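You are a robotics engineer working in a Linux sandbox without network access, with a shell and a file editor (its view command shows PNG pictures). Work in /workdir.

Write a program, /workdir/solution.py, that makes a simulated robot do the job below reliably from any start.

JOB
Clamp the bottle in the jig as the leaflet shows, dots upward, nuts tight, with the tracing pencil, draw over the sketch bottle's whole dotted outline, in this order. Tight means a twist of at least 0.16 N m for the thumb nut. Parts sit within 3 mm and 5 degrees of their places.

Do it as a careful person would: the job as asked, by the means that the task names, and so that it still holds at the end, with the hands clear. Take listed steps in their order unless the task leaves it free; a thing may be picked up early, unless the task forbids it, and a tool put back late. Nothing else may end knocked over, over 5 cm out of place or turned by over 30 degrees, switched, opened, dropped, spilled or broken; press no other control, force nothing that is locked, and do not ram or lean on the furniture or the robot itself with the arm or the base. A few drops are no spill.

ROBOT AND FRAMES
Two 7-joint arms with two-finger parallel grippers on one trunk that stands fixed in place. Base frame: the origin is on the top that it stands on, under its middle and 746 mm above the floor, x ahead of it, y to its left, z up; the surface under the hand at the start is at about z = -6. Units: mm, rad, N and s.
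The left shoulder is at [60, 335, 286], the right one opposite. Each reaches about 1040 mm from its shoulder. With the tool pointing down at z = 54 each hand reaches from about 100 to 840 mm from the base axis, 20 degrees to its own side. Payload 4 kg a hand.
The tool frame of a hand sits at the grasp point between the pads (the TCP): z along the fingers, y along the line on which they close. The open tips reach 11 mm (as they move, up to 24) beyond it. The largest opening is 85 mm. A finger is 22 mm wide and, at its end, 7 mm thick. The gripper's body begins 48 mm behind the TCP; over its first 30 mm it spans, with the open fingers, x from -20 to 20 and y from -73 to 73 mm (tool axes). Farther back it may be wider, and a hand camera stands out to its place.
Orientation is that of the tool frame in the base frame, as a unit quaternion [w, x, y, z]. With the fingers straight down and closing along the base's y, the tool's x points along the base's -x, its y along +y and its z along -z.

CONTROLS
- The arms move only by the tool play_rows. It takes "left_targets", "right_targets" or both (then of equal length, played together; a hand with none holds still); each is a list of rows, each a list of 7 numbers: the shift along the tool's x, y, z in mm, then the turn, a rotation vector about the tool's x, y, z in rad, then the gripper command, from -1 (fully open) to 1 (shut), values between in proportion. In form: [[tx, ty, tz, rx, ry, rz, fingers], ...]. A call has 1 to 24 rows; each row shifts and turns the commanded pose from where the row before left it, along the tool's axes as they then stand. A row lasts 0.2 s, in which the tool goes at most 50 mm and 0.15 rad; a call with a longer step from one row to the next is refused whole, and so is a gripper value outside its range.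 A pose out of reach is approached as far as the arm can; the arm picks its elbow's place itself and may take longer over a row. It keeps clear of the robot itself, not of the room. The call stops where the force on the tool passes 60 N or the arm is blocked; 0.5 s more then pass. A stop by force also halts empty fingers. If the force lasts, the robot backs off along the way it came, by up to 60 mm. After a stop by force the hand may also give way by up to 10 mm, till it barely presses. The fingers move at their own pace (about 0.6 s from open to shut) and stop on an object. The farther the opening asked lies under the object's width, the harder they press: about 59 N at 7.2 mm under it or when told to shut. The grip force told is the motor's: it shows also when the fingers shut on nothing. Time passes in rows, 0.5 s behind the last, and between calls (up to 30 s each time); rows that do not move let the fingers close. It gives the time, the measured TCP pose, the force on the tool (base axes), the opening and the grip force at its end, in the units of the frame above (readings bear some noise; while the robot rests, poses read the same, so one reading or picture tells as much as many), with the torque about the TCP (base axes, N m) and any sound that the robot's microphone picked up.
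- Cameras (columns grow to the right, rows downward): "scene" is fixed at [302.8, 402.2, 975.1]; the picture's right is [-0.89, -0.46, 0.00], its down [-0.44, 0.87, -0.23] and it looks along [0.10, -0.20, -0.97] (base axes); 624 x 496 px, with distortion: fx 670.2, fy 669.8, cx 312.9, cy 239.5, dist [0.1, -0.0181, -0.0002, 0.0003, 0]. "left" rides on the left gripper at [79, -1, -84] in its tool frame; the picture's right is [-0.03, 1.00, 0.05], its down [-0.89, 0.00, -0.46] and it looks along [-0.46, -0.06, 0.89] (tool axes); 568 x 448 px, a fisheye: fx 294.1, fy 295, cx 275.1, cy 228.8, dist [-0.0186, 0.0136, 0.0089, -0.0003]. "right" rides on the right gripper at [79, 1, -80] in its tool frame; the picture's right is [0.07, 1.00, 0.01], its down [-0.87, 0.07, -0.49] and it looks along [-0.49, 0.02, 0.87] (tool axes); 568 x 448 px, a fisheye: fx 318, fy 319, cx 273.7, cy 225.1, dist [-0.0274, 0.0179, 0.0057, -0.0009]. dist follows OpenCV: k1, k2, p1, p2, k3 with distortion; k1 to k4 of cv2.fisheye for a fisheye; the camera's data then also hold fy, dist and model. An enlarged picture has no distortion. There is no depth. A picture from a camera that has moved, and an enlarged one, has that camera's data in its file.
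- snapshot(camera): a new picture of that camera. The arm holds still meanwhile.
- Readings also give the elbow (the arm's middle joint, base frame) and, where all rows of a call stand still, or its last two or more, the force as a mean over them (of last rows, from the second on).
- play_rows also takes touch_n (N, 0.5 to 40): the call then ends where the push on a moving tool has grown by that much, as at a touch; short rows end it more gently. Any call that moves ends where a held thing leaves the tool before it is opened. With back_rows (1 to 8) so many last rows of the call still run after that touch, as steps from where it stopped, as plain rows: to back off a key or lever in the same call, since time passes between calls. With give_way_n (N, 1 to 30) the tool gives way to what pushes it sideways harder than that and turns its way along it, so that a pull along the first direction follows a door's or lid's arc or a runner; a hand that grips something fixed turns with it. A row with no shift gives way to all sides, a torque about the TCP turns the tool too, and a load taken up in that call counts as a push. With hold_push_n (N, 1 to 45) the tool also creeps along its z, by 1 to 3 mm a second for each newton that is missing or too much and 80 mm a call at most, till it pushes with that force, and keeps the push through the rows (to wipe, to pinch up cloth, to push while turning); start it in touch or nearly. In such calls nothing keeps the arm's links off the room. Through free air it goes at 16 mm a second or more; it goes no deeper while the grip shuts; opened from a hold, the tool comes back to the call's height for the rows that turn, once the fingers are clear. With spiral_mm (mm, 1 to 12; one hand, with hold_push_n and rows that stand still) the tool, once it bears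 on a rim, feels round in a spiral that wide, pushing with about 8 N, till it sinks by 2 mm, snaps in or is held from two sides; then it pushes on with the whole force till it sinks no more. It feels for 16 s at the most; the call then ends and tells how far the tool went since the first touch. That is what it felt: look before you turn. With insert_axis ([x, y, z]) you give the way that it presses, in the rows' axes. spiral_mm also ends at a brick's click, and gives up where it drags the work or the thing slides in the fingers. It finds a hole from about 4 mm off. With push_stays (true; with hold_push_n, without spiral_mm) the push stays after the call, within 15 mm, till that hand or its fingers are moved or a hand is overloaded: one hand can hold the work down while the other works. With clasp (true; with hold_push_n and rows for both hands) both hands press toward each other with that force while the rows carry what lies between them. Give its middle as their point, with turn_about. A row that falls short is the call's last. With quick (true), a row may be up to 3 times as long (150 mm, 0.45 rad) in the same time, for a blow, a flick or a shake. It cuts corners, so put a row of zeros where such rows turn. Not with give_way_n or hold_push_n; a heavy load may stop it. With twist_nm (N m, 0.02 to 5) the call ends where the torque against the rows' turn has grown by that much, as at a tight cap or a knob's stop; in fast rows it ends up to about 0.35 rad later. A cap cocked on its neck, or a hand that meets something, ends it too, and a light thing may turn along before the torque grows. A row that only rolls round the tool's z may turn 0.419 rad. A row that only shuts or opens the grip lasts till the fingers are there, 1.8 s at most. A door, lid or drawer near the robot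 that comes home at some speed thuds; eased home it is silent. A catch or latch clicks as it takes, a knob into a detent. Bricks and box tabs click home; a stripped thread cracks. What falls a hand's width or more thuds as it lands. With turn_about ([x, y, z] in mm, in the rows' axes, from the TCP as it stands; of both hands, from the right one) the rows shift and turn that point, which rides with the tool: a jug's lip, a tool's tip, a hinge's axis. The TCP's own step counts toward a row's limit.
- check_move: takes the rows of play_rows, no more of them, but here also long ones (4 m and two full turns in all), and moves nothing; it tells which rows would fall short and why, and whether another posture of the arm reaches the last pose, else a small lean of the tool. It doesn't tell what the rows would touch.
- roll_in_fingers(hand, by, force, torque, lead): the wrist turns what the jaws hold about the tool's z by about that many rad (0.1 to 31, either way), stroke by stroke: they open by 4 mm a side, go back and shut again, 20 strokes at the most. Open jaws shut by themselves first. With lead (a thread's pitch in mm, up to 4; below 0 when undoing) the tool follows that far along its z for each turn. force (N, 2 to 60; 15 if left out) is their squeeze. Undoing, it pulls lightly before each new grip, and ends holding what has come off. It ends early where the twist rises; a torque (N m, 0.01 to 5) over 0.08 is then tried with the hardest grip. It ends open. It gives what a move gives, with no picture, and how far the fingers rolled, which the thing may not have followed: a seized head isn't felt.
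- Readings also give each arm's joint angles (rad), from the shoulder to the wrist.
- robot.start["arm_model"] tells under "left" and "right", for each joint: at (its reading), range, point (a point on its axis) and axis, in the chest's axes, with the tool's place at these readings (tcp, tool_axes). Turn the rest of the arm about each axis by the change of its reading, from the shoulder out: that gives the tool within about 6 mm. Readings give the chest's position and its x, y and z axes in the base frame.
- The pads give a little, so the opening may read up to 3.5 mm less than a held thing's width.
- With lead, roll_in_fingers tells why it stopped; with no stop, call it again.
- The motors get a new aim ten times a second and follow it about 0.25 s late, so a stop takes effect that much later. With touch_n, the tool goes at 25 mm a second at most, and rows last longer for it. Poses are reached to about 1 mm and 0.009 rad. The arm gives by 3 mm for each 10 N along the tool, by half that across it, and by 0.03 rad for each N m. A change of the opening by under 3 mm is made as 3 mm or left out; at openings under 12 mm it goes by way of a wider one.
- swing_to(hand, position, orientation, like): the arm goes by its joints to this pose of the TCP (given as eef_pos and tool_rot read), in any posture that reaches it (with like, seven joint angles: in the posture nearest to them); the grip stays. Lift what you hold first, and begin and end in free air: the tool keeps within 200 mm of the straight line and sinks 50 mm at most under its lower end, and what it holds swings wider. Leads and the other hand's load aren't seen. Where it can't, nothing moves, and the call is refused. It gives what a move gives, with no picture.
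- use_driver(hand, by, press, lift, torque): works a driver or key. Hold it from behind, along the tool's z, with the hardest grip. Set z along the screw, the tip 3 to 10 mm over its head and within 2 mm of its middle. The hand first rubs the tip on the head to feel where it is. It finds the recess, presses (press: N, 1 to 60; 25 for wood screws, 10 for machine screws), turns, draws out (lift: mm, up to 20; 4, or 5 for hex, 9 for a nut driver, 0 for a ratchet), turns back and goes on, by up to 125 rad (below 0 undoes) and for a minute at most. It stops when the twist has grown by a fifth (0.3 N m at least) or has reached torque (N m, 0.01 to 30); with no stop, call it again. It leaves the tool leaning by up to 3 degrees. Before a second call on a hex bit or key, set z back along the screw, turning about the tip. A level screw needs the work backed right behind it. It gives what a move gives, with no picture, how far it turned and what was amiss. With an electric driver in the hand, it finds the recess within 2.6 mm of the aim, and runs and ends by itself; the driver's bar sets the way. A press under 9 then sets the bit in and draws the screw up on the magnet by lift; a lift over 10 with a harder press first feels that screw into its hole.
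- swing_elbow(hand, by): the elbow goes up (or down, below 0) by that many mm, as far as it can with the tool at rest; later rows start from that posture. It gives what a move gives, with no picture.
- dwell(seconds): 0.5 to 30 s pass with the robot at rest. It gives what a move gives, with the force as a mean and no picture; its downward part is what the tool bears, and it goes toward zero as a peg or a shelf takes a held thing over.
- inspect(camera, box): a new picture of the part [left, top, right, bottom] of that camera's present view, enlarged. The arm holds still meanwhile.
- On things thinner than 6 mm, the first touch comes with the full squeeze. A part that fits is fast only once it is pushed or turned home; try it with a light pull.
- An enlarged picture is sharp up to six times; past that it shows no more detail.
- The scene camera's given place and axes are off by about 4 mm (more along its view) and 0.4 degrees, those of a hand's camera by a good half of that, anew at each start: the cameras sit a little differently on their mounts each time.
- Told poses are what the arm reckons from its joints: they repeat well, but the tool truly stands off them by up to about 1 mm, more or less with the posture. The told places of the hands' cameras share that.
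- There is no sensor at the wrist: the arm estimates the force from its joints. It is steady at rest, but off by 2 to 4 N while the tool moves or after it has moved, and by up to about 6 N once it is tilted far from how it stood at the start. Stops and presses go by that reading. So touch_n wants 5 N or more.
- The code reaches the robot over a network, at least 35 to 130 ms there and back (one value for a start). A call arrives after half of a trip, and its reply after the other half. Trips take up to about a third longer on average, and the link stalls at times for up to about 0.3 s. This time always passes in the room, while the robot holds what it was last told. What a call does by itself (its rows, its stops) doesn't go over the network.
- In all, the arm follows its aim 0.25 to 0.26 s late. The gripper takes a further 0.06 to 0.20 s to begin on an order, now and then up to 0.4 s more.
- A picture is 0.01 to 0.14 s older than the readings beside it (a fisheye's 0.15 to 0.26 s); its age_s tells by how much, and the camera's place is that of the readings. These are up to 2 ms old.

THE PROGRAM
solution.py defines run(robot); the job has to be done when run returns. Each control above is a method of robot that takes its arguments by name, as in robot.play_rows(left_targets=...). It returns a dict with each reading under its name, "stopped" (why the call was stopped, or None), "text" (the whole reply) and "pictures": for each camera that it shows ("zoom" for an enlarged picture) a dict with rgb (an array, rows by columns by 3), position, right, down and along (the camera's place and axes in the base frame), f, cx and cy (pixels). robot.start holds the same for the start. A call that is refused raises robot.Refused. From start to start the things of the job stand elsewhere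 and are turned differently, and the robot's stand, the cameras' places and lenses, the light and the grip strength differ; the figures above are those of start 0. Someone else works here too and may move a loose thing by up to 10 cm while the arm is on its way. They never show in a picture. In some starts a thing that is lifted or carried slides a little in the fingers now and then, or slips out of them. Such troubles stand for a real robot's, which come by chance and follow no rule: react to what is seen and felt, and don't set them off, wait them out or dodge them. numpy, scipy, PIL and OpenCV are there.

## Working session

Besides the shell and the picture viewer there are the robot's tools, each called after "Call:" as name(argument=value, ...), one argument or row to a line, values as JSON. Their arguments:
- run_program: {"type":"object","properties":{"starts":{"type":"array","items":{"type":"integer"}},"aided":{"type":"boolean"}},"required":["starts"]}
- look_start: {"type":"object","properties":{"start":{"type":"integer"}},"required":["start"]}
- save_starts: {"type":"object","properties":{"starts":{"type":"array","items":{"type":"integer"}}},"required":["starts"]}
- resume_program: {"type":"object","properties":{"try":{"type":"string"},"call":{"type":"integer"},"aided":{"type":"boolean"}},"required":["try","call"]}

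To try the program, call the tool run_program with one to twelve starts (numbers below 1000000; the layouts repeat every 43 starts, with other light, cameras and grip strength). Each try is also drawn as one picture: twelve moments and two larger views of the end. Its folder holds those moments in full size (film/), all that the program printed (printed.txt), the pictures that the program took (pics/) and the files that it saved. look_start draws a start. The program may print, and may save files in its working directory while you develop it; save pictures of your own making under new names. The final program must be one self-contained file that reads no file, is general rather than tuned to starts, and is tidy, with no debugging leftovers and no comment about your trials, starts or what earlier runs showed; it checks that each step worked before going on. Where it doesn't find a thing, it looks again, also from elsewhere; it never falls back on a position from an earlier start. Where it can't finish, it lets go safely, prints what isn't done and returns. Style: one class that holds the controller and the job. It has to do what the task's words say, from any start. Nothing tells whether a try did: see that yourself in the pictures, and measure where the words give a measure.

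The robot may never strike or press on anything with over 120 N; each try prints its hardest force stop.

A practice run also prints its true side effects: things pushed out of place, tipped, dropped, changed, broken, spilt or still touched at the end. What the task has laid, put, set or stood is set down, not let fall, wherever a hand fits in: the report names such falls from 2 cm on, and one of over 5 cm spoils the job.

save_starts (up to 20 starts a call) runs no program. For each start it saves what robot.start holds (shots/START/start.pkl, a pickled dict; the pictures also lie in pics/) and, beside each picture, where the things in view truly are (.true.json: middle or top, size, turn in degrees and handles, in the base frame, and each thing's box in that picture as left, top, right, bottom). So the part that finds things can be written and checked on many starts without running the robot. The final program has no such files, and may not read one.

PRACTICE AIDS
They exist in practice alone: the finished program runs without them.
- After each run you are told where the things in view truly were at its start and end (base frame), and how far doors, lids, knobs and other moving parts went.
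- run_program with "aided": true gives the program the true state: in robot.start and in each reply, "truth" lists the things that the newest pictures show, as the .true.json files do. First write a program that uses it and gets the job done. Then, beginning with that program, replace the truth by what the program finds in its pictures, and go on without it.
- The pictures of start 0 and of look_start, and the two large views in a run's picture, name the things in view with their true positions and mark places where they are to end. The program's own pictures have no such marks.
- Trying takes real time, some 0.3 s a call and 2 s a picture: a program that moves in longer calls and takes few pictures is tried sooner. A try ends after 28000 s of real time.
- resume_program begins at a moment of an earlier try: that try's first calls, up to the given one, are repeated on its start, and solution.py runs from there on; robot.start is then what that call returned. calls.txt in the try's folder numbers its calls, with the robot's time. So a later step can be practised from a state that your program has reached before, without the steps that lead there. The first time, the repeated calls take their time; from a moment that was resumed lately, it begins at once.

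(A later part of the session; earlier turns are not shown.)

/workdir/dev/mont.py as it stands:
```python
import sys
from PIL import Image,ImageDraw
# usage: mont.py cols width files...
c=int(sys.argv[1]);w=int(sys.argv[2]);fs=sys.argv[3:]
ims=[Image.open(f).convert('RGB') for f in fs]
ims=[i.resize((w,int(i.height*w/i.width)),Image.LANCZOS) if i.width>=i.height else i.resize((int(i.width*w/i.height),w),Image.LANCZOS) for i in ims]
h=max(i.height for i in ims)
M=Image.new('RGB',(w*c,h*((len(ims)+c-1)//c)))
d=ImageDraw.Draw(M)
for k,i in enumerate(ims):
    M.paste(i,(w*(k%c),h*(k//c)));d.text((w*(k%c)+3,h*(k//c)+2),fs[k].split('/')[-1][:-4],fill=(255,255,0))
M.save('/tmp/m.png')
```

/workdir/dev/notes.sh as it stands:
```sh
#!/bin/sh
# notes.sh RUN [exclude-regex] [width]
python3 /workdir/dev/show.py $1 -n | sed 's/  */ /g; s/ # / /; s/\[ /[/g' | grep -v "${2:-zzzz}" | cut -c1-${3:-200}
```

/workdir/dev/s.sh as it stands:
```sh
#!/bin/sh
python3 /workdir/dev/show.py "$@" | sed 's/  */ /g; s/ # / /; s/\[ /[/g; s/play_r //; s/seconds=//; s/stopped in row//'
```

Call:
run_program(
  starts=[349,350,353,355,358,360,364,367,368,370,371,372],
)

```text
start 349: the program ran to its end; ended at 1964 s after 1564 calls; force stops 0; side effects: none; picture: runs/041_start349/film.png
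truly, at the start (base frame, mm): jig base middle [314.0, -186.0, 48.0], turned 8.0 degrees; belly chock middle [385.0, 115.0, 13.0], turned 172.0 degrees; neck chock middle [289.0, 101.0, 18.0], turned -173.0 degrees; sketch bottle middle [389.0, -444.0, 37.0], turned -71.0 degrees; clamp bar middle [179.0, -359.0, 10.0], turned -38.0 degrees; thumb nut middle [319.0, -59.0, 5.0], turned -13.0 degrees; thumb nut middle [394.0, 20.0, 5.0], turned 176.0 degrees; tracing pencil middle [397.0, -304.0, 66.0], turned 167.0 degrees; sketching leaflet middle [592.0, -53.0, 126.0], turned -98.0 degrees; art brush middle [605.0, -802.0, 121.0], turned -102.0 degrees; bottle rest middle [398.0, -441.0, 15.0], turned -161.0 degrees; art brush middle [617.0, -802.0, 121.0], turned -70.0 degrees; sketching brush holder middle [610.0, -782.0, 71.0], turned -119.0 degrees; pencil block middle [397.0, -304.0, 21.0], turned -114.0 degrees
truly, at the end (base frame, mm): jig base middle [313.0, -183.0, 48.0], turned 7.0 degrees; belly chock middle [356.0, -178.0, 33.0], turned -173.0 degrees; neck chock middle [249.0, -190.0, 38.0], turned 7.0 degrees; sketch bottle middle [313.0, -183.0, 58.0], turned 96.0 degrees; clamp bar middle [248.0, -191.0, 70.0], turned -173.0 degrees; thumb nut middle [244.0, -153.0, 89.0], turned -5.0 degrees; thumb nut middle [253.0, -227.0, 89.0], turned 159.0 degrees; tracing pencil middle [397.0, -305.0, 66.0], turned -69.0 degrees; pencil block middle [397.0, -305.0, 21.0], turned -114.0 degrees; bottle rest middle [399.0, -442.0, 15.0], turned -161.0 degrees; sketching leaflet middle [592.0, -53.0, 126.0], turned -98.0 degrees
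The bottle is clamped, its outline is traced and the pencil is back in its block.

start 350: the program ran to its end; ended at 1903 s after 1130 calls; force stops 0; side effects: none; picture: runs/041_start350/film.png
truly, at the start (base frame, mm): jig base middle [217.0, 13.0, 49.0], turned 147.0 degrees; belly chock middle [404.0, 240.0, 14.0], turned -75.0 degrees; neck chock middle [350.0, 118.0, 19.0], turned -39.0 degrees; sketch bottle middle [-58.0, -193.0, 38.0], turned -144.0 degrees; clamp bar middle [162.0, -136.0, 11.0], turned -34.0 degrees; thumb nut middle [114.0, 167.0, 6.0], turned -38.0 degrees; thumb nut middle [55.0, 128.0, 6.0], turned 36.0 degrees; tracing pencil middle [31.0, -122.0, 67.0], turned -145.0 degrees; sketching leaflet middle [433.0, -196.0, 134.0], turned -112.0 degrees
truly, at the end (base frame, mm): jig base middle [203.0, 15.0, 49.0], turned 141.0 degrees; belly chock middle [169.0, 43.0, 34.0], turned -39.0 degrees; neck chock middle [254.0, -26.0, 39.0], turned -39.0 degrees; sketch bottle middle [203.0, 16.0, 59.0], turned -129.0 degrees; clamp bar middle [254.0, -26.0, 71.0], turned 141.0 degrees; thumb nut middle [230.0, -55.0, 90.0], turned 102.0 degrees; thumb nut middle [277.0, 3.0, 90.0], turned 141.0 degrees; tracing pencil middle [187.0, 28.0, 169.0], turned -3.0 degrees; pencil block middle [31.0, -122.0, 22.0], turned 176.0 degrees; sketching leaflet middle [433.0, -196.0, 134.0], turned -112.0 degrees; bottle rest middle [-53.0, -201.0, 16.0], turned 126.0 degrees
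Stopped, as the right hand was stopped on its way. Not done: tracing the outline, putting the pencil back, checking the bottle.

start 353: the program ran to its end; ended at 1777 s after 1528 calls; force stops 0; side effects: none; picture: runs/041_start353/film.png
truly, at the start (base frame, mm): jig base middle [187.0, -13.0, 47.0], turned 46.0 degrees; belly chock middle [231.0, 164.0, 12.0], turned 70.0 degrees; neck chock middle [239.0, -231.0, 17.0], turned 20.0 degrees; sketch bottle middle [394.0, -334.0, 36.0], turned -71.0 degrees; clamp bar middle [416.0, 65.0, 9.0], turned -161.0 degrees; thumb nut middle [101.0, 254.0, 4.0], turned -141.0 degrees; thumb nut middle [368.0, 223.0, 4.0], turned -11.0 degrees; tracing pencil middle [471.0, -154.0, 65.0], turned -163.0 degrees; sketching leaflet middle [555.0, 131.0, 128.0], turned -86.0 degrees; pencil block middle [471.0, -154.0, 20.0], turned -127.0 degrees; bottle rest middle [403.0, -331.0, 14.0], turned -161.0 degrees; acrylic tub middle [741.0, -462.0, 33.0], turned -96.0 degrees; art brush middle [664.0, -645.0, 126.0], turned -144.0 degrees; art brush middle [673.0, -653.0, 126.0], turned -112.0 degrees; art brush middle [699.0, -642.0, 124.0], turned -67.0 degrees; art brush middle [691.0, -652.0, 126.0], turned -61.0 degrees
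truly, at the end (base frame, mm): jig base middle [187.0, -14.0, 47.0], turned 44.0 degrees; belly chock middle [219.0, 17.0, 32.0], turned 44.0 degrees; neck chock middle [139.0, -58.0, 37.0], turned 43.0 degrees; sketch bottle middle [187.0, -14.0, 57.0], turned 133.0 degrees; clamp bar middle [140.0, -59.0, 69.0], turned 43.0 degrees; thumb nut middle [114.0, -32.0, 88.0], turned -97.0 degrees; thumb nut middle [165.0, -85.0, 88.0], turned 4.0 degrees; tracing pencil middle [470.0, -154.0, 65.0], turned -87.0 degrees; pencil block middle [470.0, -154.0, 20.0], turned -126.0 degrees
The bottle is clamped, its outline is traced and the pencil is back in its block.

start 355: the program ran to its end; ended at 2142 s after 1744 calls; force stops 0; side effects: none; picture: runs/041_start355/film.png
truly, at the start (base frame, mm): jig base middle [298.0, -322.0, 47.0], turned -177.0 degrees; belly chock middle [367.0, -96.0, 12.0], turned -124.0 degrees; neck chock middle [230.0, -102.0, 17.0], turned -45.0 degrees; sketch bottle middle [484.0, -491.0, 36.0], turned -10.0 degrees; clamp bar middle [616.0, -551.0, 9.0], turned -44.0 degrees; thumb nut middle [394.0, -173.0, 4.0], turned -39.0 degrees; thumb nut middle [210.0, 13.0, 4.0], turned 112.0 degrees; tracing pencil middle [531.0, -248.0, 65.0], turned -109.0 degrees; sketching leaflet middle [547.0, -54.0, 133.0], turned -42.0 degrees; bottle rest middle [485.0, -482.0, 14.0], turned -100.0 degrees; pencil block middle [531.0, -248.0, 20.0], turned -69.0 degrees
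truly, at the end (base frame, mm): jig base middle [297.0, -323.0, 47.0], turned -177.0 degrees; belly chock middle [252.0, -325.0, 32.0], turned -177.0 degrees; neck chock middle [362.0, -320.0, 37.0], turned -177.0 degrees; sketch bottle middle [297.0, -323.0, 57.0], turned -87.0 degrees; clamp bar middle [362.0, -319.0, 69.0], turned -177.0 degrees; thumb nut middle [363.0, -356.0, 88.0], turned 174.0 degrees; thumb nut middle [359.0, -283.0, 88.0], turned -25.0 degrees; tracing pencil middle [534.0, -249.0, 65.0], turned -31.0 degrees; pencil block middle [534.0, -249.0, 20.0], turned -69.0 degrees; bottle rest middle [485.0, -482.0, 14.0], turned -100.0 degrees; sketching leaflet middle [547.0, -54.0, 133.0], turned -42.0 degrees
The bottle is clamped, its outline is traced and the pencil is back in its block.

start 358: the program ran to its end; ended at 1946 s after 1558 calls; force stops 0; side effects: none; picture: runs/041_start358/film.png
truly, at the start (base frame, mm): jig base middle [414.0, 69.0, 45.0], turned -178.0 degrees; belly chock middle [299.0, 244.0, 10.0], turned -20.0 degrees; neck chock middle [437.0, 213.0, 15.0], turned 111.0 degrees; sketch bottle middle [124.0, 7.0, 34.0], turned 176.0 degrees; clamp bar middle [639.0, -3.0, 7.0], turned 173.0 degrees; thumb nut middle [459.0, -61.0, 2.0], turned 153.0 degrees; thumb nut middle [513.0, -46.0, 2.0], turned -3.0 degrees; tracing pencil middle [237.0, -16.0, 63.0], turned -162.0 degrees; sketching leaflet middle [536.0, -211.0, 121.0], turned 177.0 degrees; pencil block middle [237.0, -16.0, 18.0], turned 168.0 degrees; bottle rest middle [124.0, -2.0, 12.0], turned 87.0 degrees
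truly, at the end (base frame, mm): jig base middle [414.0, 68.0, 45.0], turned -179.0 degrees; belly chock middle [370.0, 67.0, 30.0], turned -179.0 degrees; neck chock middle [479.0, 69.0, 35.0], turned 2.0 degrees; sketch bottle middle [413.0, 68.0, 55.0], turned -89.0 degrees; clamp bar middle [479.0, 70.0, 67.0], turned 1.0 degrees; thumb nut middle [480.0, 33.0, 86.0], turned -59.0 degrees; thumb nut middle [478.0, 107.0, 86.0], turned 179.0 degrees; tracing pencil middle [237.0, -16.0, 63.0], turned 108.0 degrees; pencil block middle [237.0, -16.0, 18.0], turned 168.0 degrees; bottle rest middle [124.0, -2.0, 12.0], turned 86.0 degrees; sketching leaflet middle [536.0, -211.0, 121.0], turned 177.0 degrees
The bottle is clamped, its outline is traced and the pencil is back in its block.

start 360: the program ran to its end; ended at 1697 s after 1410 calls; force stops 0; side effects: none; picture: runs/041_start360/film.png
truly, at the start (base frame, mm): jig base middle [371.0, 67.0, 42.0], turned -175.0 degrees; belly chock middle [585.0, 74.0, 7.0], turned 73.0 degrees; neck chock middle [695.0, 131.0, 12.0], turned 169.0 degrees; sketch bottle middle [96.0, 170.0, 31.0], turned 171.0 degrees; clamp bar middle [334.0, 197.0, 4.0], turned -67.0 degrees; thumb nut middle [619.0, -47.0, -1.0], turned 105.0 degrees; thumb nut middle [309.0, -44.0, -1.0], turned -52.0 degrees; tracing pencil middle [151.0, -30.0, 60.0], turned -166.0 degrees; sketching leaflet middle [469.0, -249.0, 121.0], turned 172.0 degrees; pencil block middle [151.0, -30.0, 15.0], turned 154.0 degrees
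truly, at the end (base frame, mm): jig base middle [370.0, 66.0, 42.0], turned -176.0 degrees; belly chock middle [326.0, 62.0, 27.0], turned -176.0 degrees; neck chock middle [435.0, 70.0, 32.0], turned 4.0 degrees; sketch bottle middle [370.0, 65.0, 52.0], turned -86.0 degrees; clamp bar middle [435.0, 70.0, 64.0], turned -176.0 degrees; thumb nut middle [433.0, 107.0, 83.0], turned -88.0 degrees; thumb nut middle [438.0, 33.0, 83.0], turned 118.0 degrees; tracing pencil middle [150.0, -30.0, 60.0], turned 144.0 degrees; sketching leaflet middle [469.0, -249.0, 121.0], turned 172.0 degrees; pencil block middle [151.0, -30.0, 15.0], turned 154.0 degrees; bottle rest middle [94.0, 161.0, 9.0], turned 81.0 degrees
The bottle is clamped, its outline is traced and the pencil is back in its block.

start 364: the program ran to its end; ended at 1818 s after 1490 calls; force stops 0; side effects: none; picture: runs/041_start364/film.png
truly, at the start (base frame, mm): jig base middle [209.0, -133.0, 46.0], turned 180.0 degrees; belly chock middle [187.0, -267.0, 11.0], turned 139.0 degrees; neck chock middle [298.0, 172.0, 16.0], turned 78.0 degrees; sketch bottle middle [246.0, -363.0, 34.0], turned -95.0 degrees; clamp bar middle [133.0, 15.0, 8.0], turned -88.0 degrees; thumb nut middle [235.0, 57.0, 3.0], turned 36.0 degrees; thumb nut middle [328.0, 66.0, 3.0], turned -160.0 degrees; tracing pencil middle [355.0, -281.0, 64.0], turned 28.0 degrees; sketching leaflet middle [520.0, -31.0, 125.0], turned -80.0 degrees; pencil block middle [355.0, -281.0, 19.0], turned -111.0 degrees; bottle rest middle [255.0, -364.0, 13.0], turned 175.0 degrees; acrylic tub middle [674.0, -451.0, 31.0], turned -119.0 degrees; art brush middle [522.0, -653.0, 117.0], turned -149.0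 degrees; art brush middle [530.0, -661.0, 117.0], turned -117.0 degrees; art brush middle [555.0, -653.0, 115.0], turned -72.0 degrees; art brush middle [547.0, -662.0, 117.0], turned -69.0 degrees
truly, at the end (base frame, mm): jig base middle [208.0, -134.0, 46.0], turned 178.0 degrees; belly chock middle [163.0, -133.0, 31.0], turned -2.0 degrees; neck chock middle [273.0, -136.0, 36.0], turned -2.0 degrees; sketch bottle middle [207.0, -134.0, 55.0], turned -92.0 degrees; clamp bar middle [273.0, -137.0, 68.0], turned 178.0 degrees; thumb nut middle [271.0, -174.0, 87.0], turned -159.0 degrees; thumb nut middle [274.0, -100.0, 87.0], turned -11.0 degrees; tracing pencil middle [355.0, -281.0, 64.0], turned 111.0 degrees; bottle rest middle [254.0, -363.0, 13.0], turned 175.0 degrees; pencil block middle [355.0, -282.0, 19.0], turned -111.0 degrees; sketching leaflet middle [520.0, -31.0, 125.0], turned -80.0 degrees
The bottle is clamped, its outline is traced and the pencil is back in its block.

start 367: the program ran to its end; ended at 2165 s after 1848 calls; force stops 0; side effects: none; picture: runs/041_start367/film.png
truly, at the start (base frame, mm): jig base middle [180.0, -137.0, 44.0], turned -93.0 degrees; belly chock middle [269.0, 95.0, 9.0], turned -100.0 degrees; neck chock middle [78.0, 156.0, 14.0], turned -169.0 degrees; sketch bottle middle [349.0, -325.0, 33.0], turned -96.0 degrees; clamp bar middle [216.0, 309.0, 6.0], turned 11.0 degrees; thumb nut middle [314.0, -6.0, 1.0], turned -76.0 degrees; thumb nut middle [230.0, 185.0, 1.0], turned 30.0 degrees; tracing pencil middle [316.0, -148.0, 62.0], turned 67.0 degrees; sketching leaflet middle [531.0, 14.0, 133.0], turned -93.0 degrees; pencil block middle [316.0, -148.0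, 17.0], turned -59.0 degrees; bottle rest middle [358.0, -326.0, 11.0], turned 174.0 degrees
truly, at the end (base frame, mm): jig base middle [178.0, -137.0, 44.0], turned -95.0 degrees; belly chock middle [174.0, -180.0, 29.0], turned 85.0 degrees; neck chock middle [183.0, -72.0, 34.0], turned 85.0 degrees; sketch bottle middle [178.0, -137.0, 54.0], turned -5.0 degrees; clamp bar middle [183.0, -71.0, 66.0], turned -95.0 degrees; thumb nut middle [146.0, -69.0, 85.0], turned 167.0 degrees; thumb nut middle [220.0, -75.0, 85.0], turned -61.0 degrees; tracing pencil middle [315.0, -147.0, 62.0], turned 10.0 degrees; pencil block middle [315.0, -148.0, 17.0], turned -58.0 degrees; bottle rest middle [358.0, -326.0, 11.0], turned 174.0 degrees
The bottle is clamped, its outline is traced and the pencil is back in its block.

start 368: the program ran to its end; ended at 1644 s after 1383 calls; force stops 0; side effects: none; picture: runs/041_start368/film.png
truly, at the start (base frame, mm): jig base middle [332.0, -187.0, 44.0], turned -69.0 degrees; belly chock middle [205.0, -10.0, 9.0], turned -122.0 degrees; neck chock middle [344.0, -428.0, 14.0], turned 124.0 degrees; sketch bottle middle [570.0, -402.0, 32.0], turned -52.0 degrees; clamp bar middle [154.0, -41.0, 6.0], turned -142.0 degrees; thumb nut middle [296.0, 73.0, 1.0], turned 163.0 degrees; thumb nut middle [93.0, -232.0, 1.0], turned 160.0 degrees; tracing pencil middle [479.0, -298.0, 62.0], turned 95.0 degrees; sketching leaflet middle [586.0, -51.0, 119.0], turned -49.0 degrees; bottle rest middle [578.0, -396.0, 11.0], turned -142.0 degrees; pencil block middle [479.0, -298.0, 17.0], turned -66.0 degrees
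truly, at the end (base frame, mm): jig base middle [332.0, -188.0, 44.0], turned -69.0 degrees; belly chock middle [348.0, -229.0, 29.0], turned 111.0 degrees; neck chock middle [308.0, -127.0, 34.0], turned 111.0 degrees; sketch bottle middle [332.0, -189.0, 53.0], turned 21.0 degrees; clamp bar middle [308.0, -127.0, 66.0], turned 111.0 degrees; thumb nut middle [274.0, -141.0, 85.0], turned 75.0 degrees; thumb nut middle [343.0, -114.0, 85.0], turned 77.0 degrees; tracing pencil middle [479.0, -298.0, 62.0], turned -32.0 degrees; pencil block middle [479.0, -298.0, 17.0], turned -66.0 degrees; sketching leaflet middle [586.0, -51.0, 119.0], turned -49.0 degrees; bottle rest middle [578.0, -396.0, 11.0], turned -142.0 degrees
The bottle is clamped, its outline is traced and the pencil is back in its block.

start 370: the program ran to its end; ended at 1821 s after 1521 calls; force stops 0; side effects: none; picture: runs/041_start370/film.png
truly, at the start (base frame, mm): jig base middle [201.0, -157.0, 41.0], turned -91.0 degrees; belly chock middle [206.0, 54.0, 6.0], turned -96.0 degrees; neck chock middle [422.0, -240.0, 11.0], turned 104.0 degrees; sketch bottle middle [216.0, -393.0, 30.0], turned -71.0 degrees; clamp bar middle [193.0, 162.0, 3.0], turned -145.0 degrees; thumb nut middle [401.0, -160.0, -2.0], turned 77.0 degrees; thumb nut middle [367.0, -53.0, -2.0], turned 115.0 degrees; tracing pencil middle [409.0, -337.0, 59.0], turned -79.0 degrees; art brush middle [612.0, -680.0, 120.0], turned -147.0 degrees; art brush middle [620.0, -688.0, 120.0], turned -115.0 degrees; art brush middle [638.0, -689.0, 120.0], turned -68.0 degrees; art brush middle [647.0, -679.0, 118.0], turned -70.0 degrees; sketching brush holder middle [630.0, -668.0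, 67.0], turned -165.0 degrees; sketching leaflet middle [586.0, -118.0, 120.0], turned -85.0 degrees; acrylic tub middle [740.0, -640.0, 28.0], turned -148.0 degrees; pencil block middle [409.0, -337.0, 14.0], turned -57.0 degrees
truly, at the end (base frame, mm): jig base middle [201.0, -159.0, 41.0], turned -91.0 degrees; belly chock middle [200.0, -203.0, 26.0], turned 89.0 degrees; neck chock middle [202.0, -94.0, 31.0], turned 89.0 degrees; sketch bottle middle [201.0, -160.0, 51.0], turned -2.0 degrees; clamp bar middle [202.0, -94.0, 63.0], turned 89.0 degrees; thumb nut middle [165.0, -93.0, 82.0], turned -14.0 degrees; thumb nut middle [239.0, -95.0, 82.0], turned 24.0 degrees; tracing pencil middle [410.0, -337.0, 59.0], turned 119.0 degrees; pencil block middle [410.0, -337.0, 14.0], turned -57.0 degrees; bottle rest middle [225.0, -389.0, 8.0], turned -161.0 degrees; sketching leaflet middle [586.0, -118.0, 120.0], turned -85.0 degrees
The bottle is clamped, its outline is traced and the pencil is back in its block.

start 371: the program ran to its end; ended at 2023 s after 1565 calls; force stops 0; side effects: none; picture: runs/041_start371/film.png
truly, at the start (base frame, mm): jig base middle [320.0, -281.0, 40.0], turned -43.0 degrees; belly chock middle [97.0, -126.0, 5.0], turned -28.0 degrees; neck chock middle [425.0, -142.0, 10.0], turned 26.0 degrees; sketch bottle middle [566.0, -432.0, 29.0], turned -22.0 degrees; clamp bar middle [164.0, -9.0, 2.0], turned -118.0 degrees; thumb nut middle [93.0, 34.0, -3.0], turned 14.0 degrees; thumb nut middle [220.0, -123.0, -3.0], turned -80.0 degrees; tracing pencil middle [532.0, -296.0, 58.0], turned -123.0 degrees; sketching leaflet middle [543.0, -10.0, 115.0], turned -40.0 degrees; pencil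 block middle [532.0, -296.0, 13.0], turned -45.0 degrees; bottle rest middle [570.0, -423.0, 7.0], turned -112.0 degrees
truly, at the end (base frame, mm): jig base middle [337.0, -284.0, 40.0], turned -52.0 degrees; belly chock middle [364.0, -319.0, 25.0], turned -52.0 degrees; neck chock middle [297.0, -232.0, 30.0], turned -52.0 degrees; sketch bottle middle [337.0, -284.0, 50.0], turned 38.0 degrees; clamp bar middle [297.0, -232.0, 62.0], turned 128.0 degrees; thumb nut middle [268.0, -255.0, 81.0], turned -30.0 degrees; thumb nut middle [326.0, -210.0, 81.0], turned -59.0 degrees; tracing pencil middle [532.0, -296.0, 58.0], turned -11.0 degrees; pencil block middle [532.0, -296.0, 13.0], turned -46.0 degrees; bottle rest middle [570.0, -424.0, 7.0], turned -112.0 degrees; sketching leaflet middle [543.0, -10.0, 115.0], turned -40.0 degrees
The bottle is clamped, its outline is traced and the pencil is back in its block.

start 372: the program ran to its end; ended at 1829 s after 1548 calls; force stops 0; side effects: none; picture: runs/041_start372/film.png
truly, at the start (base frame, mm): jig base middle [286.0, 290.0, 44.0], turned 72.0 degrees; belly chock middle [362.0, 510.0, 9.0], turned -18.0 degrees; neck chock middle [457.0, 200.0, 14.0], turned 171.0 degrees; sketch bottle middle [140.0, 66.0, 33.0], turned -160.0 degrees; clamp bar middle [378.0, 89.0, 6.0], turned 126.0 degrees; thumb nut middle [661.0, 262.0, 1.0], turned -58.0 degrees; thumb nut middle [439.0, 547.0, 1.0], turned 15.0 degrees; tracing pencil middle [312.0, -3.0, 62.0], turned -142.0 degrees; pencil block middle [312.0, -3.0, 17.0], turned -133.0 degrees; sketching leaflet middle [572.0, -35.0, 121.0], turned -137.0 degrees; bottle rest middle [144.0, 57.0, 11.0], turned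 110.0 degrees
truly, at the end (base frame, mm): jig base middle [289.0, 296.0, 44.0], turned 70.0 degrees; belly chock middle [304.0, 338.0, 29.0], turned -110.0 degrees; neck chock middle [267.0, 235.0, 34.0], turned -109.0 degrees; sketch bottle middle [289.0, 296.0, 54.0], turned 160.0 degrees; clamp bar middle [267.0, 235.0, 66.0], turned -109.0 degrees; thumb nut middle [302.0, 223.0, 85.0], turned -6.0 degrees; thumb nut middle [232.0, 247.0, 85.0], turned -34.0 degrees; tracing pencil middle [311.0, -2.0, 62.0], turned 117.0 degrees; bottle rest middle [143.0, 57.0, 11.0], turned 110.0 degrees; pencil block middle [311.0, -3.0, 17.0], turned -133.0 degrees; sketching leaflet middle [572.0, -35.0, 121.0], turned -137.0 degrees
The bottle is clamped, its outline is traced and the pencil is back in its block.
```

```bash
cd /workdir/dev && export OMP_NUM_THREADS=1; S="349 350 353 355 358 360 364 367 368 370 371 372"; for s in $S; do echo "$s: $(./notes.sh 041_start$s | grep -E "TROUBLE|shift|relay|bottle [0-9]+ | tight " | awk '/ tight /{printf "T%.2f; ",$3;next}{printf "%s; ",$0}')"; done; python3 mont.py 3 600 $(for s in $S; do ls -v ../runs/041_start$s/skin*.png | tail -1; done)
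```

```text
349: 248 bottle 44 -0.0 1.1; 248 relay clamp bar -4.932857829920035 [0. 0. 1. 260. 80. 5.08]; 279 relay clamp bar 6.1660198269755995 [0. 0. 1. 260. 80. 5.08]; T0.53; T0.36; 778 bottle 44 0.2 9.4; 801 bottle 44 -0.2 0.9; 1562 bottle 44 0.4 1.2; 
350: 64 TROUBLE the fingers missed the belly chock; 253 bottle 44 -0.3 0.5; 476 TROUBLE the first thumb nut isn't between the fingers; 502 TROUBLE the jig has moved; T0.36; T0.34; 881 bottle 44 5.5 -5.4; 913 bottle 44 -0.0 -0.9; 926 TROUBLE the right hand was stopped on its way; 939 bottle 44 -0.3 -1.1; 984 TROUBLE the right hand was stopped on its way; 1046 bottle 44 0.1 -0.8; 1107 TROUBLE the right hand was stopped on its way; 1110 TROUBLE the right hand was stopped on its way; 1113 TROUBLE the right hand was stopped on its way; 1116 TROUBLE the right hand was stopped on its way; 1119 TROUBLE the right hand was stopped on its way; 1122 TROUBLE the right hand was stopped on its way; 1125 TROUBLE the right hand was stopped on its way; 1128 TROUBLE the right hand was stopped on its way; 
353: 137 TROUBLE the belly chock slipped out of the fingers; 290 bottle 44 -0.0 -5.4; 311 bottle 44 -0.5 -0.5; T0.48; T0.31; 825 bottle 44 -0.2 -5.3; 852 bottle 44 -0.1 -0.5; 1526 bottle 44 0.1 -0.8; 
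355: 107 TROUBLE the fingers missed the belly chock; 306 bottle 44 -0.5 -5.0; 323 bottle 44 -0.6 -0.2; T0.32; T0.33; 847 bottle 44 3.5 -5.4; 872 bottle 44 0.0 -0.3; 968 TROUBLE the left hand was stopped on its way; 999 bottle 44 1.3 0.2; 1029 bottle 44 1.5 0.4; 1711 bottle 43 1.1 -5.3; 1743 bottle 43 0.9 -0.4; 
358: 220 bottle 44 1.3 -0.4; 237 bottle 44 -0.2 -0.0; 436 TROUBLE the first thumb nut isn't between the fingers; T0.46; T0.32; 814 bottle 44 2.5 -5.0; 866 bottle 44 0.2 -0.0; 1556 bottle 44 0.4 -0.5; 
360: 75 TROUBLE the fingers missed the belly chock; 239 bottle 44 -0.1 -1.2; T0.38; T0.30; 712 bottle 44 2.8 -4.9; 740 bottle 44 -0.1 -0.3; 1407 bottle 44 0.2 -0.1; 
364: 216 bottle 44 -0.2 -0.2; T0.35; T0.24; 777 bottle 44 1.1 -5.3; 797 bottle 44 -0.2 0.8; 1488 bottle 44 0.2 -0.2; 
367: 235 bottle 44 0.2 -3.5; 277 bottle 44 -0.6 -0.1; 367 TROUBLE the first thumb nut slipped out of the fingers; 420 TROUBLE the first thumb nut slipped out of the fingers; T0.29; 1080 TROUBLE the second thumb nut doesn't come tight; T0.30; 1156 bottle 44 3.9 -5.3; 1188 bottle 44 -0.4 0.8; 1846 bottle 44 0.4 -1.7; 
368: 222 bottle 44 0.1 -4.2; 239 bottle 44 -0.1 -0.3; T0.41; T0.39; 735 bottle 44 1.1 -5.4; 752 bottle 44 -0.1 -0.1; 1381 bottle 43 -0.3 -0.7; 
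370: 243 bottle 44 0.1 -0.3; T0.34; T0.29; 772 bottle 44 1.1 -5.1; 789 bottle 44 -0.1 0.2; 1520 bottle 44 0.1 -0.4; 
371: 245 bottle 44 -0.5 2.3; 426 TROUBLE the first thumb nut isn't between the fingers; 453 TROUBLE the jig has moved; 506 TROUBLE the first thumb nut isn't between the fingers; T0.21; T0.39; 870 bottle 44 5.9 -5.1; 909 bottle 44 -0.2 0.1; 1563 bottle 44 -0.2 -1.6; 
372: 65 TROUBLE the fingers missed the belly chock; 223 bottle 44 0.4 0.6; T0.41; T0.35; 802 bottle 44 2.3 -5.3; 828 bottle 44 0.2 0.4; 1546 bottle 43 1.0 -0.6; 
```

View /tmp/m.png

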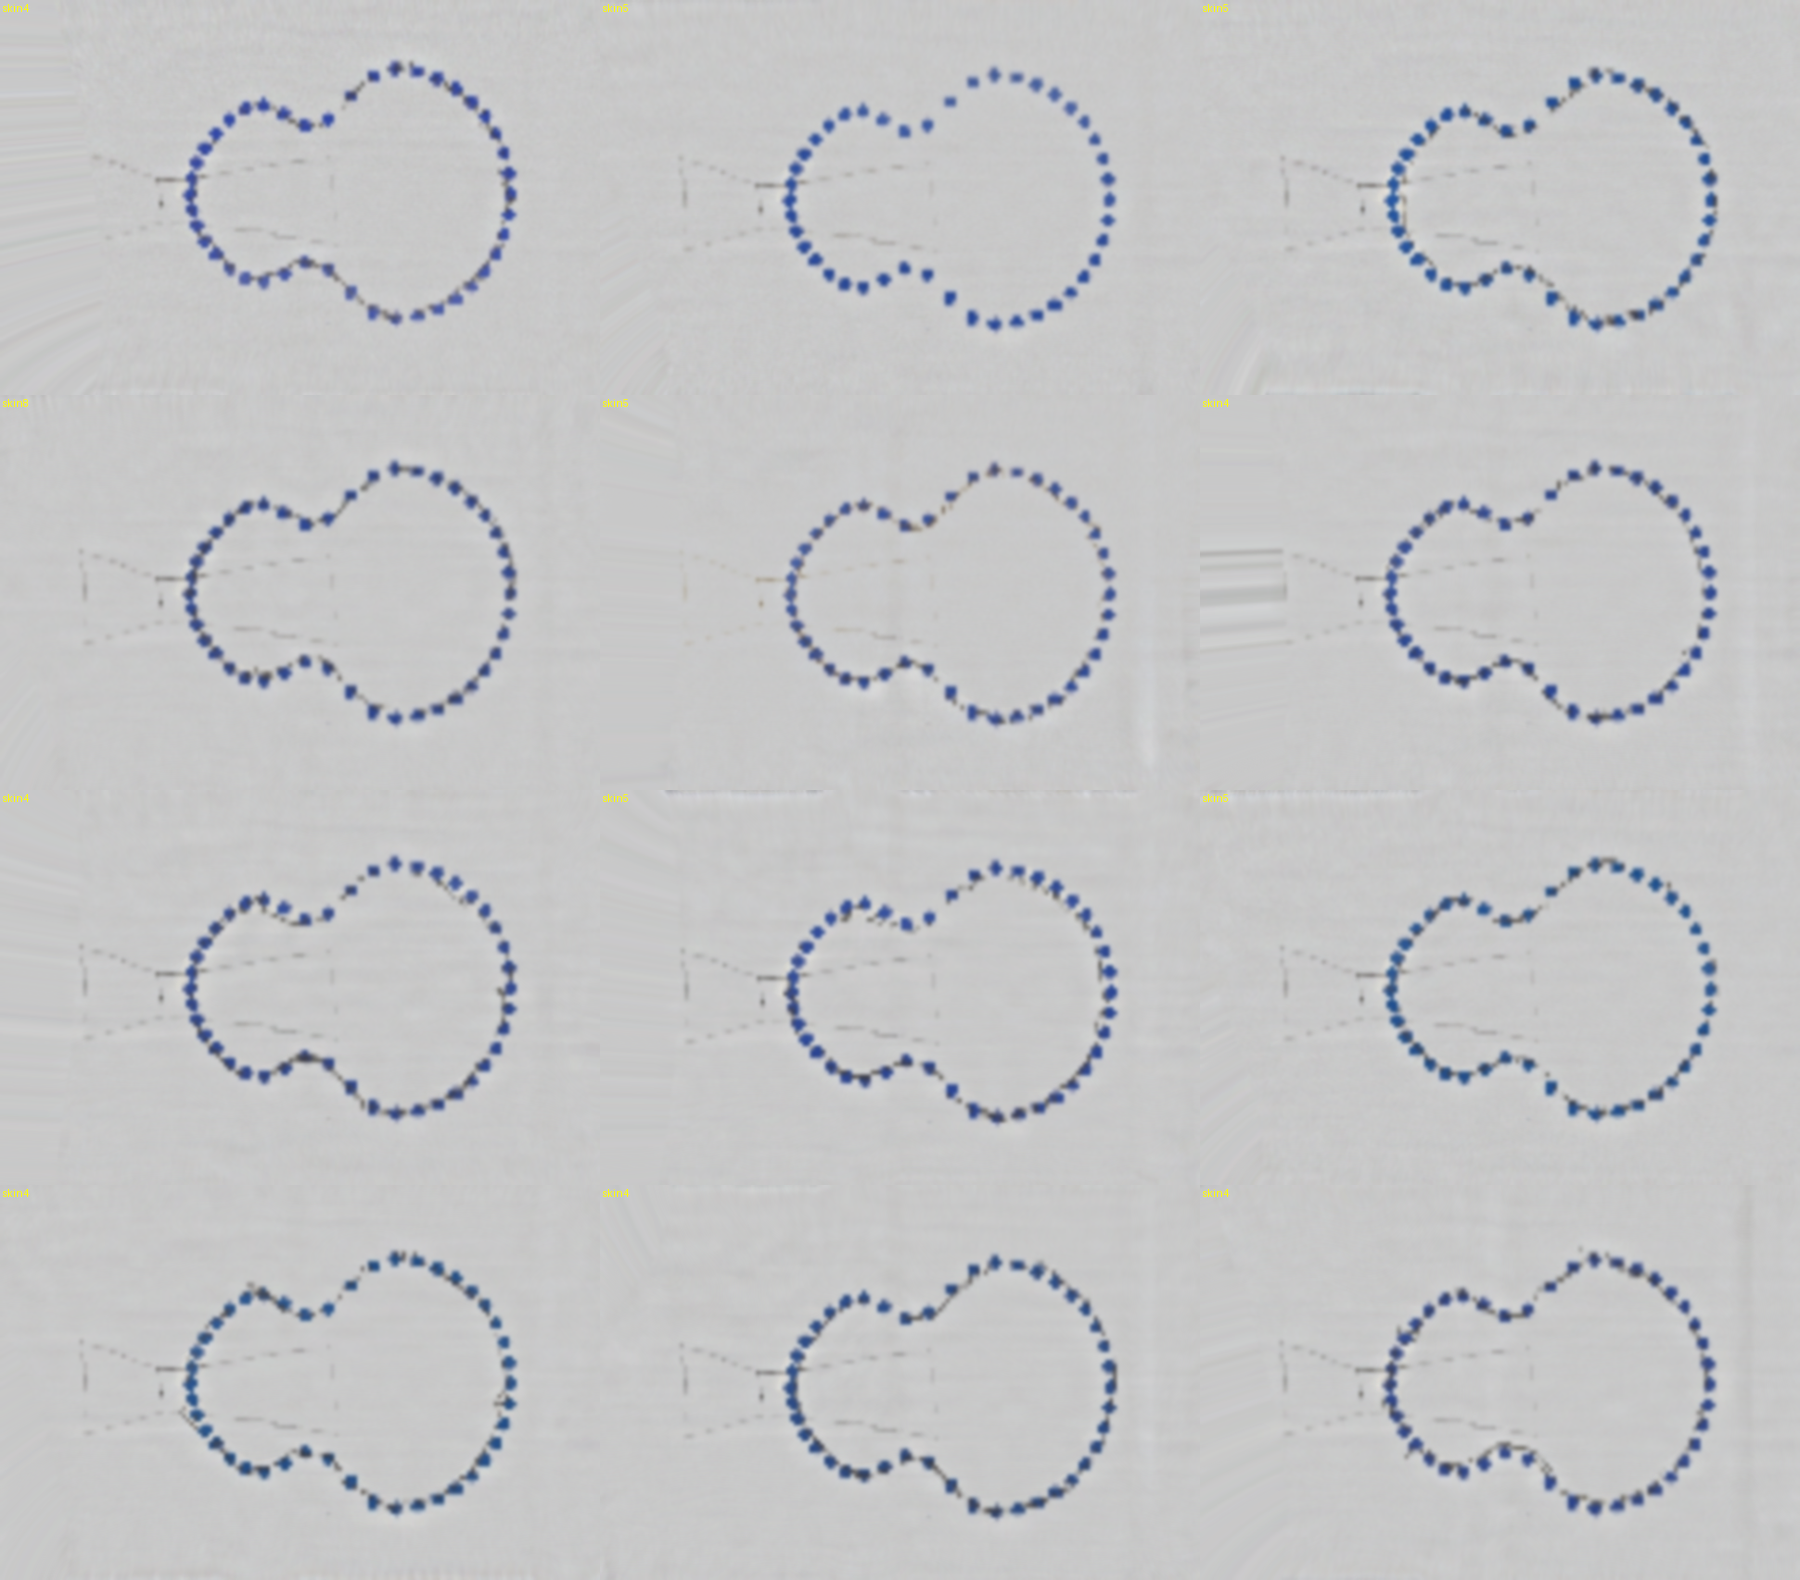

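```bash
cd /workdir/dev && export OMP_NUM_THREADS=1 && ./s.sh 041_start350 920 928 -j | cut -c1-330; echo; ./s.sh 041_start350 976 986 -j | cut -c1-330; echo; ./s.sh 041_start350 1100 1111 -j | cut -c1-330
```

```text
920 swing_ r by=45.62886688729941 t1373.4 [294.4,-441.0,339.9] F[-0.4,2.1,0.0] o65.9/0 q[-2.40,0.20,-2.11,1.84,0.16,1.41,0.73] {'right hand out of reach, approached as far as the arm can': 'row 1'}
921 r t1375.4 [177.4,-561.7,339.4] F[-0.5,2.4,0.2] o65.9/0 q[-2.73,0.34,-1.98,1.84,0.30,1.46,0.23]
922 swing_ r by=59.12848900645395 t1376.9 [177.9,-561.6,339.2] F[-0.6,1.1,0.4] o65.9/0 q[-3.02,0.20,-2.09,1.84,0.17,1.41,0.44] {'right hand out of reach, approached as far as the arm can': 'row 1'}
923 r t1378.9 [11.2,-584.9,339.7] F[0.2,1.7,1.4] o65.9/0 q[-3.06,0.61,-2.05,1.84,0.53,1.61,-0.45]
924 swing_ r by=109.83883727582099 t1379.8 [12.3,-585.0,339.9] F[-0.1,2.2,1.1] o65.9/0 q[-3.06,0.60,-2.04,1.83,0.52,1.61,-0.45] {'right hand out of reach, approached as far as the arm can': 'row 1'}
925 r t1381.6 [-100.8,-533.0,340.2] F[-0.1,2.0,-0.6] o65.9/0 q[-3.06,1.04,-2.37,1.84,0.74,2.05,-1.31] {'right hand out of reach, approached as far as the arm can': 'row 6 (row 6: joint 1, 6 at its end (1 is at the shoulder); short by 21.0 mm and 0.105 rad)'}
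926 swing_ r by=241.90467827472673 t1382.5 [-100.4,-533.1,340.4] F[-0.2,2.0,-0.6] o65.9/0 q[-3.06,1.04,-2.36,1.84,0.74,2.05,-1.31] {'right hand out of reach, approached as far as the arm can': 'row 1'}
926 TROUBLE the right hand was stopped on its way
927 dwell r 0.5 t1383.6 [-100.5,-533.1,340.3] F[-0.2,2.0,-0.6] o65.9/0 q[-3.06,1.04,-2.36,1.84,0.74,2.05,-1.31]
927 saved trouble4.pkl
928 dwell r 1.5 t1385.7 [-100.5,-533.1,340.3] F[-0.1,2.0,-0.7] o65.9/0 q[-3.06,1.04,-2.36,1.84,0.74,2.05,-1.31]
928 STEP tracing the outline 1386

976 swing_ r by=40.62153800123019 t1461.1 [55.2,-105.4,299.6] F[-0.8,1.1,-0.3] o65.9/0 q[-1.05,0.27,-2.70,2.09,0.13,1.20,-0.96] {'right hand out of reach, approached as far as the arm can': 'row 1'}
977 r t1463.1 [45.5,-45.0,318.1] F[-0.4,0.6,-0.1] o65.9/0 q[-0.83,0.08,-2.43,1.89,0.05,1.27,0.04]
978 swing_ r by=40.0 t1464.0 [45.5,-45.2,318.1] F[-0.4,0.6,-0.1] o65.9/0 q[-0.83,0.08,-2.43,1.89,0.05,1.27,0.04] {'right hand out of reach, approached as far as the arm can': 'row 1'}
979 r t1466.0 [33.1,16.1,338.1] F[-0.8,1.3,-0.3] o65.9/0 q[-0.96,-0.13,-2.46,1.65,-0.08,1.40,1.08]
980 swing_ r by=42.0920948125264 t1466.9 [32.4,16.0,338.1] F[-0.8,1.4,-0.5] o65.9/0 q[-0.96,-0.13,-2.46,1.65,-0.08,1.40,1.08] {'right hand out of reach, approached as far as the arm can': 'row 1'}
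981 r t1469.3 [96.2,87.9,243.0] F[-0.6,1.2,-1.2] o65.9/0 q[-1.18,-0.58,-2.64,1.43,0.12,1.45,1.26]
982 swing_ r by=50.78060367448927 t1470.6 [95.6,87.5,243.1] F[-1.2,1.4,-0.9] o65.9/0 q[-1.26,-0.56,-2.79,1.43,0.18,1.46,1.19] {'right hand out of reach, approached as far as the arm can': 'row 1'}
983 r t1472.8 [47.9,103.0,236.0] F[-0.5,0.8,-0.6] o65.9/0 q[-1.32,-0.62,-3.04,1.34,0.26,1.54,1.11] {'right hand out of reach, approached as far as the arm can': "row 2 (row 2: the arm would meet the robot's body; short by 32.0 mm and 0.087 rad)"}
984 swing_ r by=41.00923988263639 t1473.7 [47.9,103.1,236.0] F[-0.5,0.8,-0.7] o65.9/0 q[-1.32,-0.62,-3.04,1.34,0.26,1.54,1.11] {'right hand out of reach, approached as far as the arm can': 'row 1'}
984 TROUBLE the right hand was stopped on its way
985 dwell r 1.5 t1475.8 [47.9,103.1,236.0] F[-0.4,0.8,-0.6] o65.9/0 q[-1.32,-0.62,-3.04,1.34,0.26,1.54,1.11]
985 STEP tracing the outline 1476
986 r t1507.8 [47.4,-91.2,385.7] F[-0.4,1.5,-0.4] o65.9/1 q[-0.96,0.17,-2.63,1.74,0.10,1.58,0.68]

1100 r t1692.6 [43.1,-90.7,267.3] F[-0.8,1.9,0.1] o65.9/0 q[0.61,-0.05,-1.03,2.03,0.02,1.22,-1.09]
1101 swing_ r by=40.37521695289388 t1693.5 [43.0,-90.7,267.4] F[-0.8,1.9,0.1] o65.9/0 q[0.61,-0.05,-1.03,2.02,0.02,1.22,-1.09] {'right hand out of reach, approached as far as the arm can': 'row 1'}
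1102 r t1695.5 [58.7,-35.6,285.1] F[-0.4,2.3,-0.8] o65.9/0 q[0.82,0.25,-1.09,1.81,0.33,1.41,-0.53]
1103 swing_ r by=49.190151860321066 t1696.8 [59.0,-36.4,286.0] F[-0.8,1.9,-0.9] o65.9/0 q[0.94,0.20,-0.92,1.81,0.28,1.39,-0.46] {'right hand out of reach, approached as far as the arm can': 'row 1'}
1104 r t1698.8 [28.2,46.6,375.4] F[-0.3,1.3,-1.5] o65.9/0 q[1.08,0.41,-1.06,1.35,0.45,1.75,0.28]
1105 swing_ r by=60.28193014425858 t1700.6 [28.1,46.8,375.0] F[-0.9,2.0,-1.0] o65.9/0 q[1.33,0.30,-0.62,1.36,0.29,1.69,0.45] {'right hand out of reach, approached as far as the arm can': 'row 1'}
1106 r t1705.2 [11.8,85.0,362.0] F[-0.3,2.5,-0.4] o65.9/0 q[2.29,0.47,0.88,1.24,-0.17,1.73,1.30] {'right hand out of reach, approached as far as the arm can': "row 5 (row 5: the arm would meet the robot's body; short by 20.0 mm and 0.035 rad)"}
1107 swing_ r by=56.18803040763282 t1706.1 [12.1,85.0,362.1] F[0.1,2.3,-0.2] o65.9/0 q[2.29,0.47,0.88,1.24,-0.17,1.73,1.30] {'right hand out of reach, approached as far as the arm can': 'row 1'}
1107 TROUBLE the right hand was stopped on its way
1108 dwell r 1.5 t1708.2 [12.1,85.0,362.1] F[0.1,2.3,-0.2] o65.9/0 q[2.29,0.47,0.88,1.24,-0.17,1.73,1.30]
1108 STEP tracing the outline 1708
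1109 r t1727.2 [12.1,85.0,362.1] F[0.3,2.4,-0.3] o65.9/0 q[2.29,0.47,0.88,1.24,-0.17,1.73,1.30] {'right hand out of reach, approached as far as the arm can': 'row 1 (row 1: the arm would meet the other arm; short by 22.0 mm and 0.105 rad)'}
1110 swing_ r by=55.050389823875776 t1728.1 [12.1,85.0,362.1] F[0.3,2.4,-0.4] o65.9/0 q[2.29,0.47,0.88,1.24,-0.17,1.73,1.30] {'right hand out of reach, approached as far as the arm can': 'row 1'}
1110 TROUBLE the right hand was stopped on its way
1111 dwell r 1.5 t1730.2 [12.1,85.0,362.1] F[0.3,2.5,-0.4] o65.9/0 q[2.29,0.47,0.88,1.24,-0.17,1.73,1.30]
```

```bash
cd /workdir/dev && export OMP_NUM_THREADS=1 && ./s.sh 041_start355 958 970 -j | cut -c1-330; ./notes.sh 041_start355 "skin|tip " 150 | awk '$1>872 && $1<960'
```

```text
958 r t1379.0 [256.6,-348.4,163.2] F[-1.5,-0.8,-1.1] o16.8/43 q[0.18,0.23,0.72,2.29,-0.37,1.05,-1.27]
959 r t1380.4 [307.0,-357.2,166.8] F[-0.4,-2.3,-1.0] o16.8/43 q[0.16,0.33,0.70,2.14,-0.43,1.13,-1.26]
960 dwell r 0.5 t1381.4 [306.9,-357.2,167.2] F[-1.1,-2.7,-1.0] o16.8/43 q[0.16,0.33,0.70,2.14,-0.43,1.13,-1.26]
961 tip pics/1021_zoom.png [289. 288.]
962 skin pics/1022_zoom.png
962 register [0. -0.44 0.04 0. -0.43 0.11] [4.69 0.04 74.13] [2.38 -3.99]
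963 r t1382.6 [307.1,-357.0,182.3] F[-0.5,-0.6,-1.5] o16.8/42 q[0.18,0.29,0.71,2.12,-0.40,1.17,-1.30]
964 r t1383.8 [292.5,-339.7,178.1] F[-0.9,0.3,-1.7] o16.8/43 q[0.22,0.26,0.70,2.18,-0.39,1.12,-1.34]
965 l t1385.2 [323.9,-303.9,95.5] F[3.9,-3.4,2.5] o0.0/32 q[1.04,0.90,0.09,1.87,0.73,-0.78,1.22]
966 l t1387.1 [319.1,-242.6,175.4] F[3.2,2.1,-1.2] o0.0/33 q[0.96,0.66,0.09,2.04,0.90,-0.76,1.13]
967 l t1390.3 [281.8,-167.8,164.2] F[1.7,-0.1,-1.1] o0.0/32 q[0.36,0.65,-0.88,2.04,1.42,0.16,0.03] STOP: 7 (left hand): the arm was blocked (upper arm on something outside); the commanded pose is now the measured one {'the left upper arm leant on something, up to 81 N': '', 'hardest press of base, trunk or arm so far': '70 N', '
968 swing_ l by=78.32686940851431 t1391.9 [281.8,-167.7,164.3] F[2.2,-1.0,-1.1] o0.0/32 q[0.44,0.59,-0.74,2.04,1.10,0.07,0.31] {'left hand out of reach, approached as far as the arm can': 'row 1', 'hardest press of base, trunk or arm so far': '70 N', 'stops so far': 1}
968 TROUBLE the left hand was stopped on its way
969 dwell l 0.5 t1393.0 [281.8,-167.7,164.1] F[2.4,-1.1,-1.1] o0.0/32 q[0.44,0.59,-0.74,2.04,1.10,0.07,0.31] {'hardest press of base, trunk or arm so far': '70 N', 'stops so far': 1}
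969 saved trouble2.pkl
970 dwell l 1.5 t1395.0 [281.8,-167.7,164.1] F[2.5,-1.1,-1.1] o0.0/33 q[0.44,0.59,-0.74,2.04,1.10,0.07,0.31] {'hardest press of base, trunk or arm so far': '70 N', 'stops so far': 1}
970 STEP tracing the outline 1395
881 sight tracing pencil 0.97 [-0.54 -2.57 -0. ] [-0. -0. -0.]
883 sight tracing pencil 0.97 [-0.04 0.03 0. ] [-0. -0. -0.]
893 draw right -47.964100804271936 [0.17 -0.32 -0.93] [0. 0.87 -0.5 ] [-28. -17.52 99.62] 0
900 sight jig base 0.93 [0.91 0.13 -0.11] [0. 0. 0.02]
902 sight jig base 0.92 [0.01 -0.01 -0.03] [0. 0. -0.]
912 hold [1. 4.9 19.9] [-0.49 -1.02 -1.48] 0.0
915 tip pics/974_zoom.png [295. 288.]
916 skin pics/975_zoom.png
916 register [1.79 -2.06 -0.6 1.8 -2.24 -0.67] [6.97 0.14 69.15] [1.2 -1.18]
922 touch [0.2 0.6 0.8 2.8 2.8] 4.4
926 tip pics/985_zoom.png [289. 288.]
927 skin pics/986_zoom.png
927 register [0.68 -0.21 -0.36 0.69 -0.27 -0.35] [4.69 0.04 74.13] [1.79 -2.05]
931 tip pics/990_zoom.png [289. 288.]
932 skin pics/991_zoom.png
932 register [0.56 -0.67 0.14 0.56 -0.64 0.14] [4.69 0.04 74.13] [2.32 -3.32]
936 tip pics/996_zoom.png [289. 288.]
937 skin pics/997_zoom.png
937 register [0.1 -0.06 -0.1 0.11 -0.12 -0.14] [4.69 0.04 74.13] [2.44 -3.88]
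```

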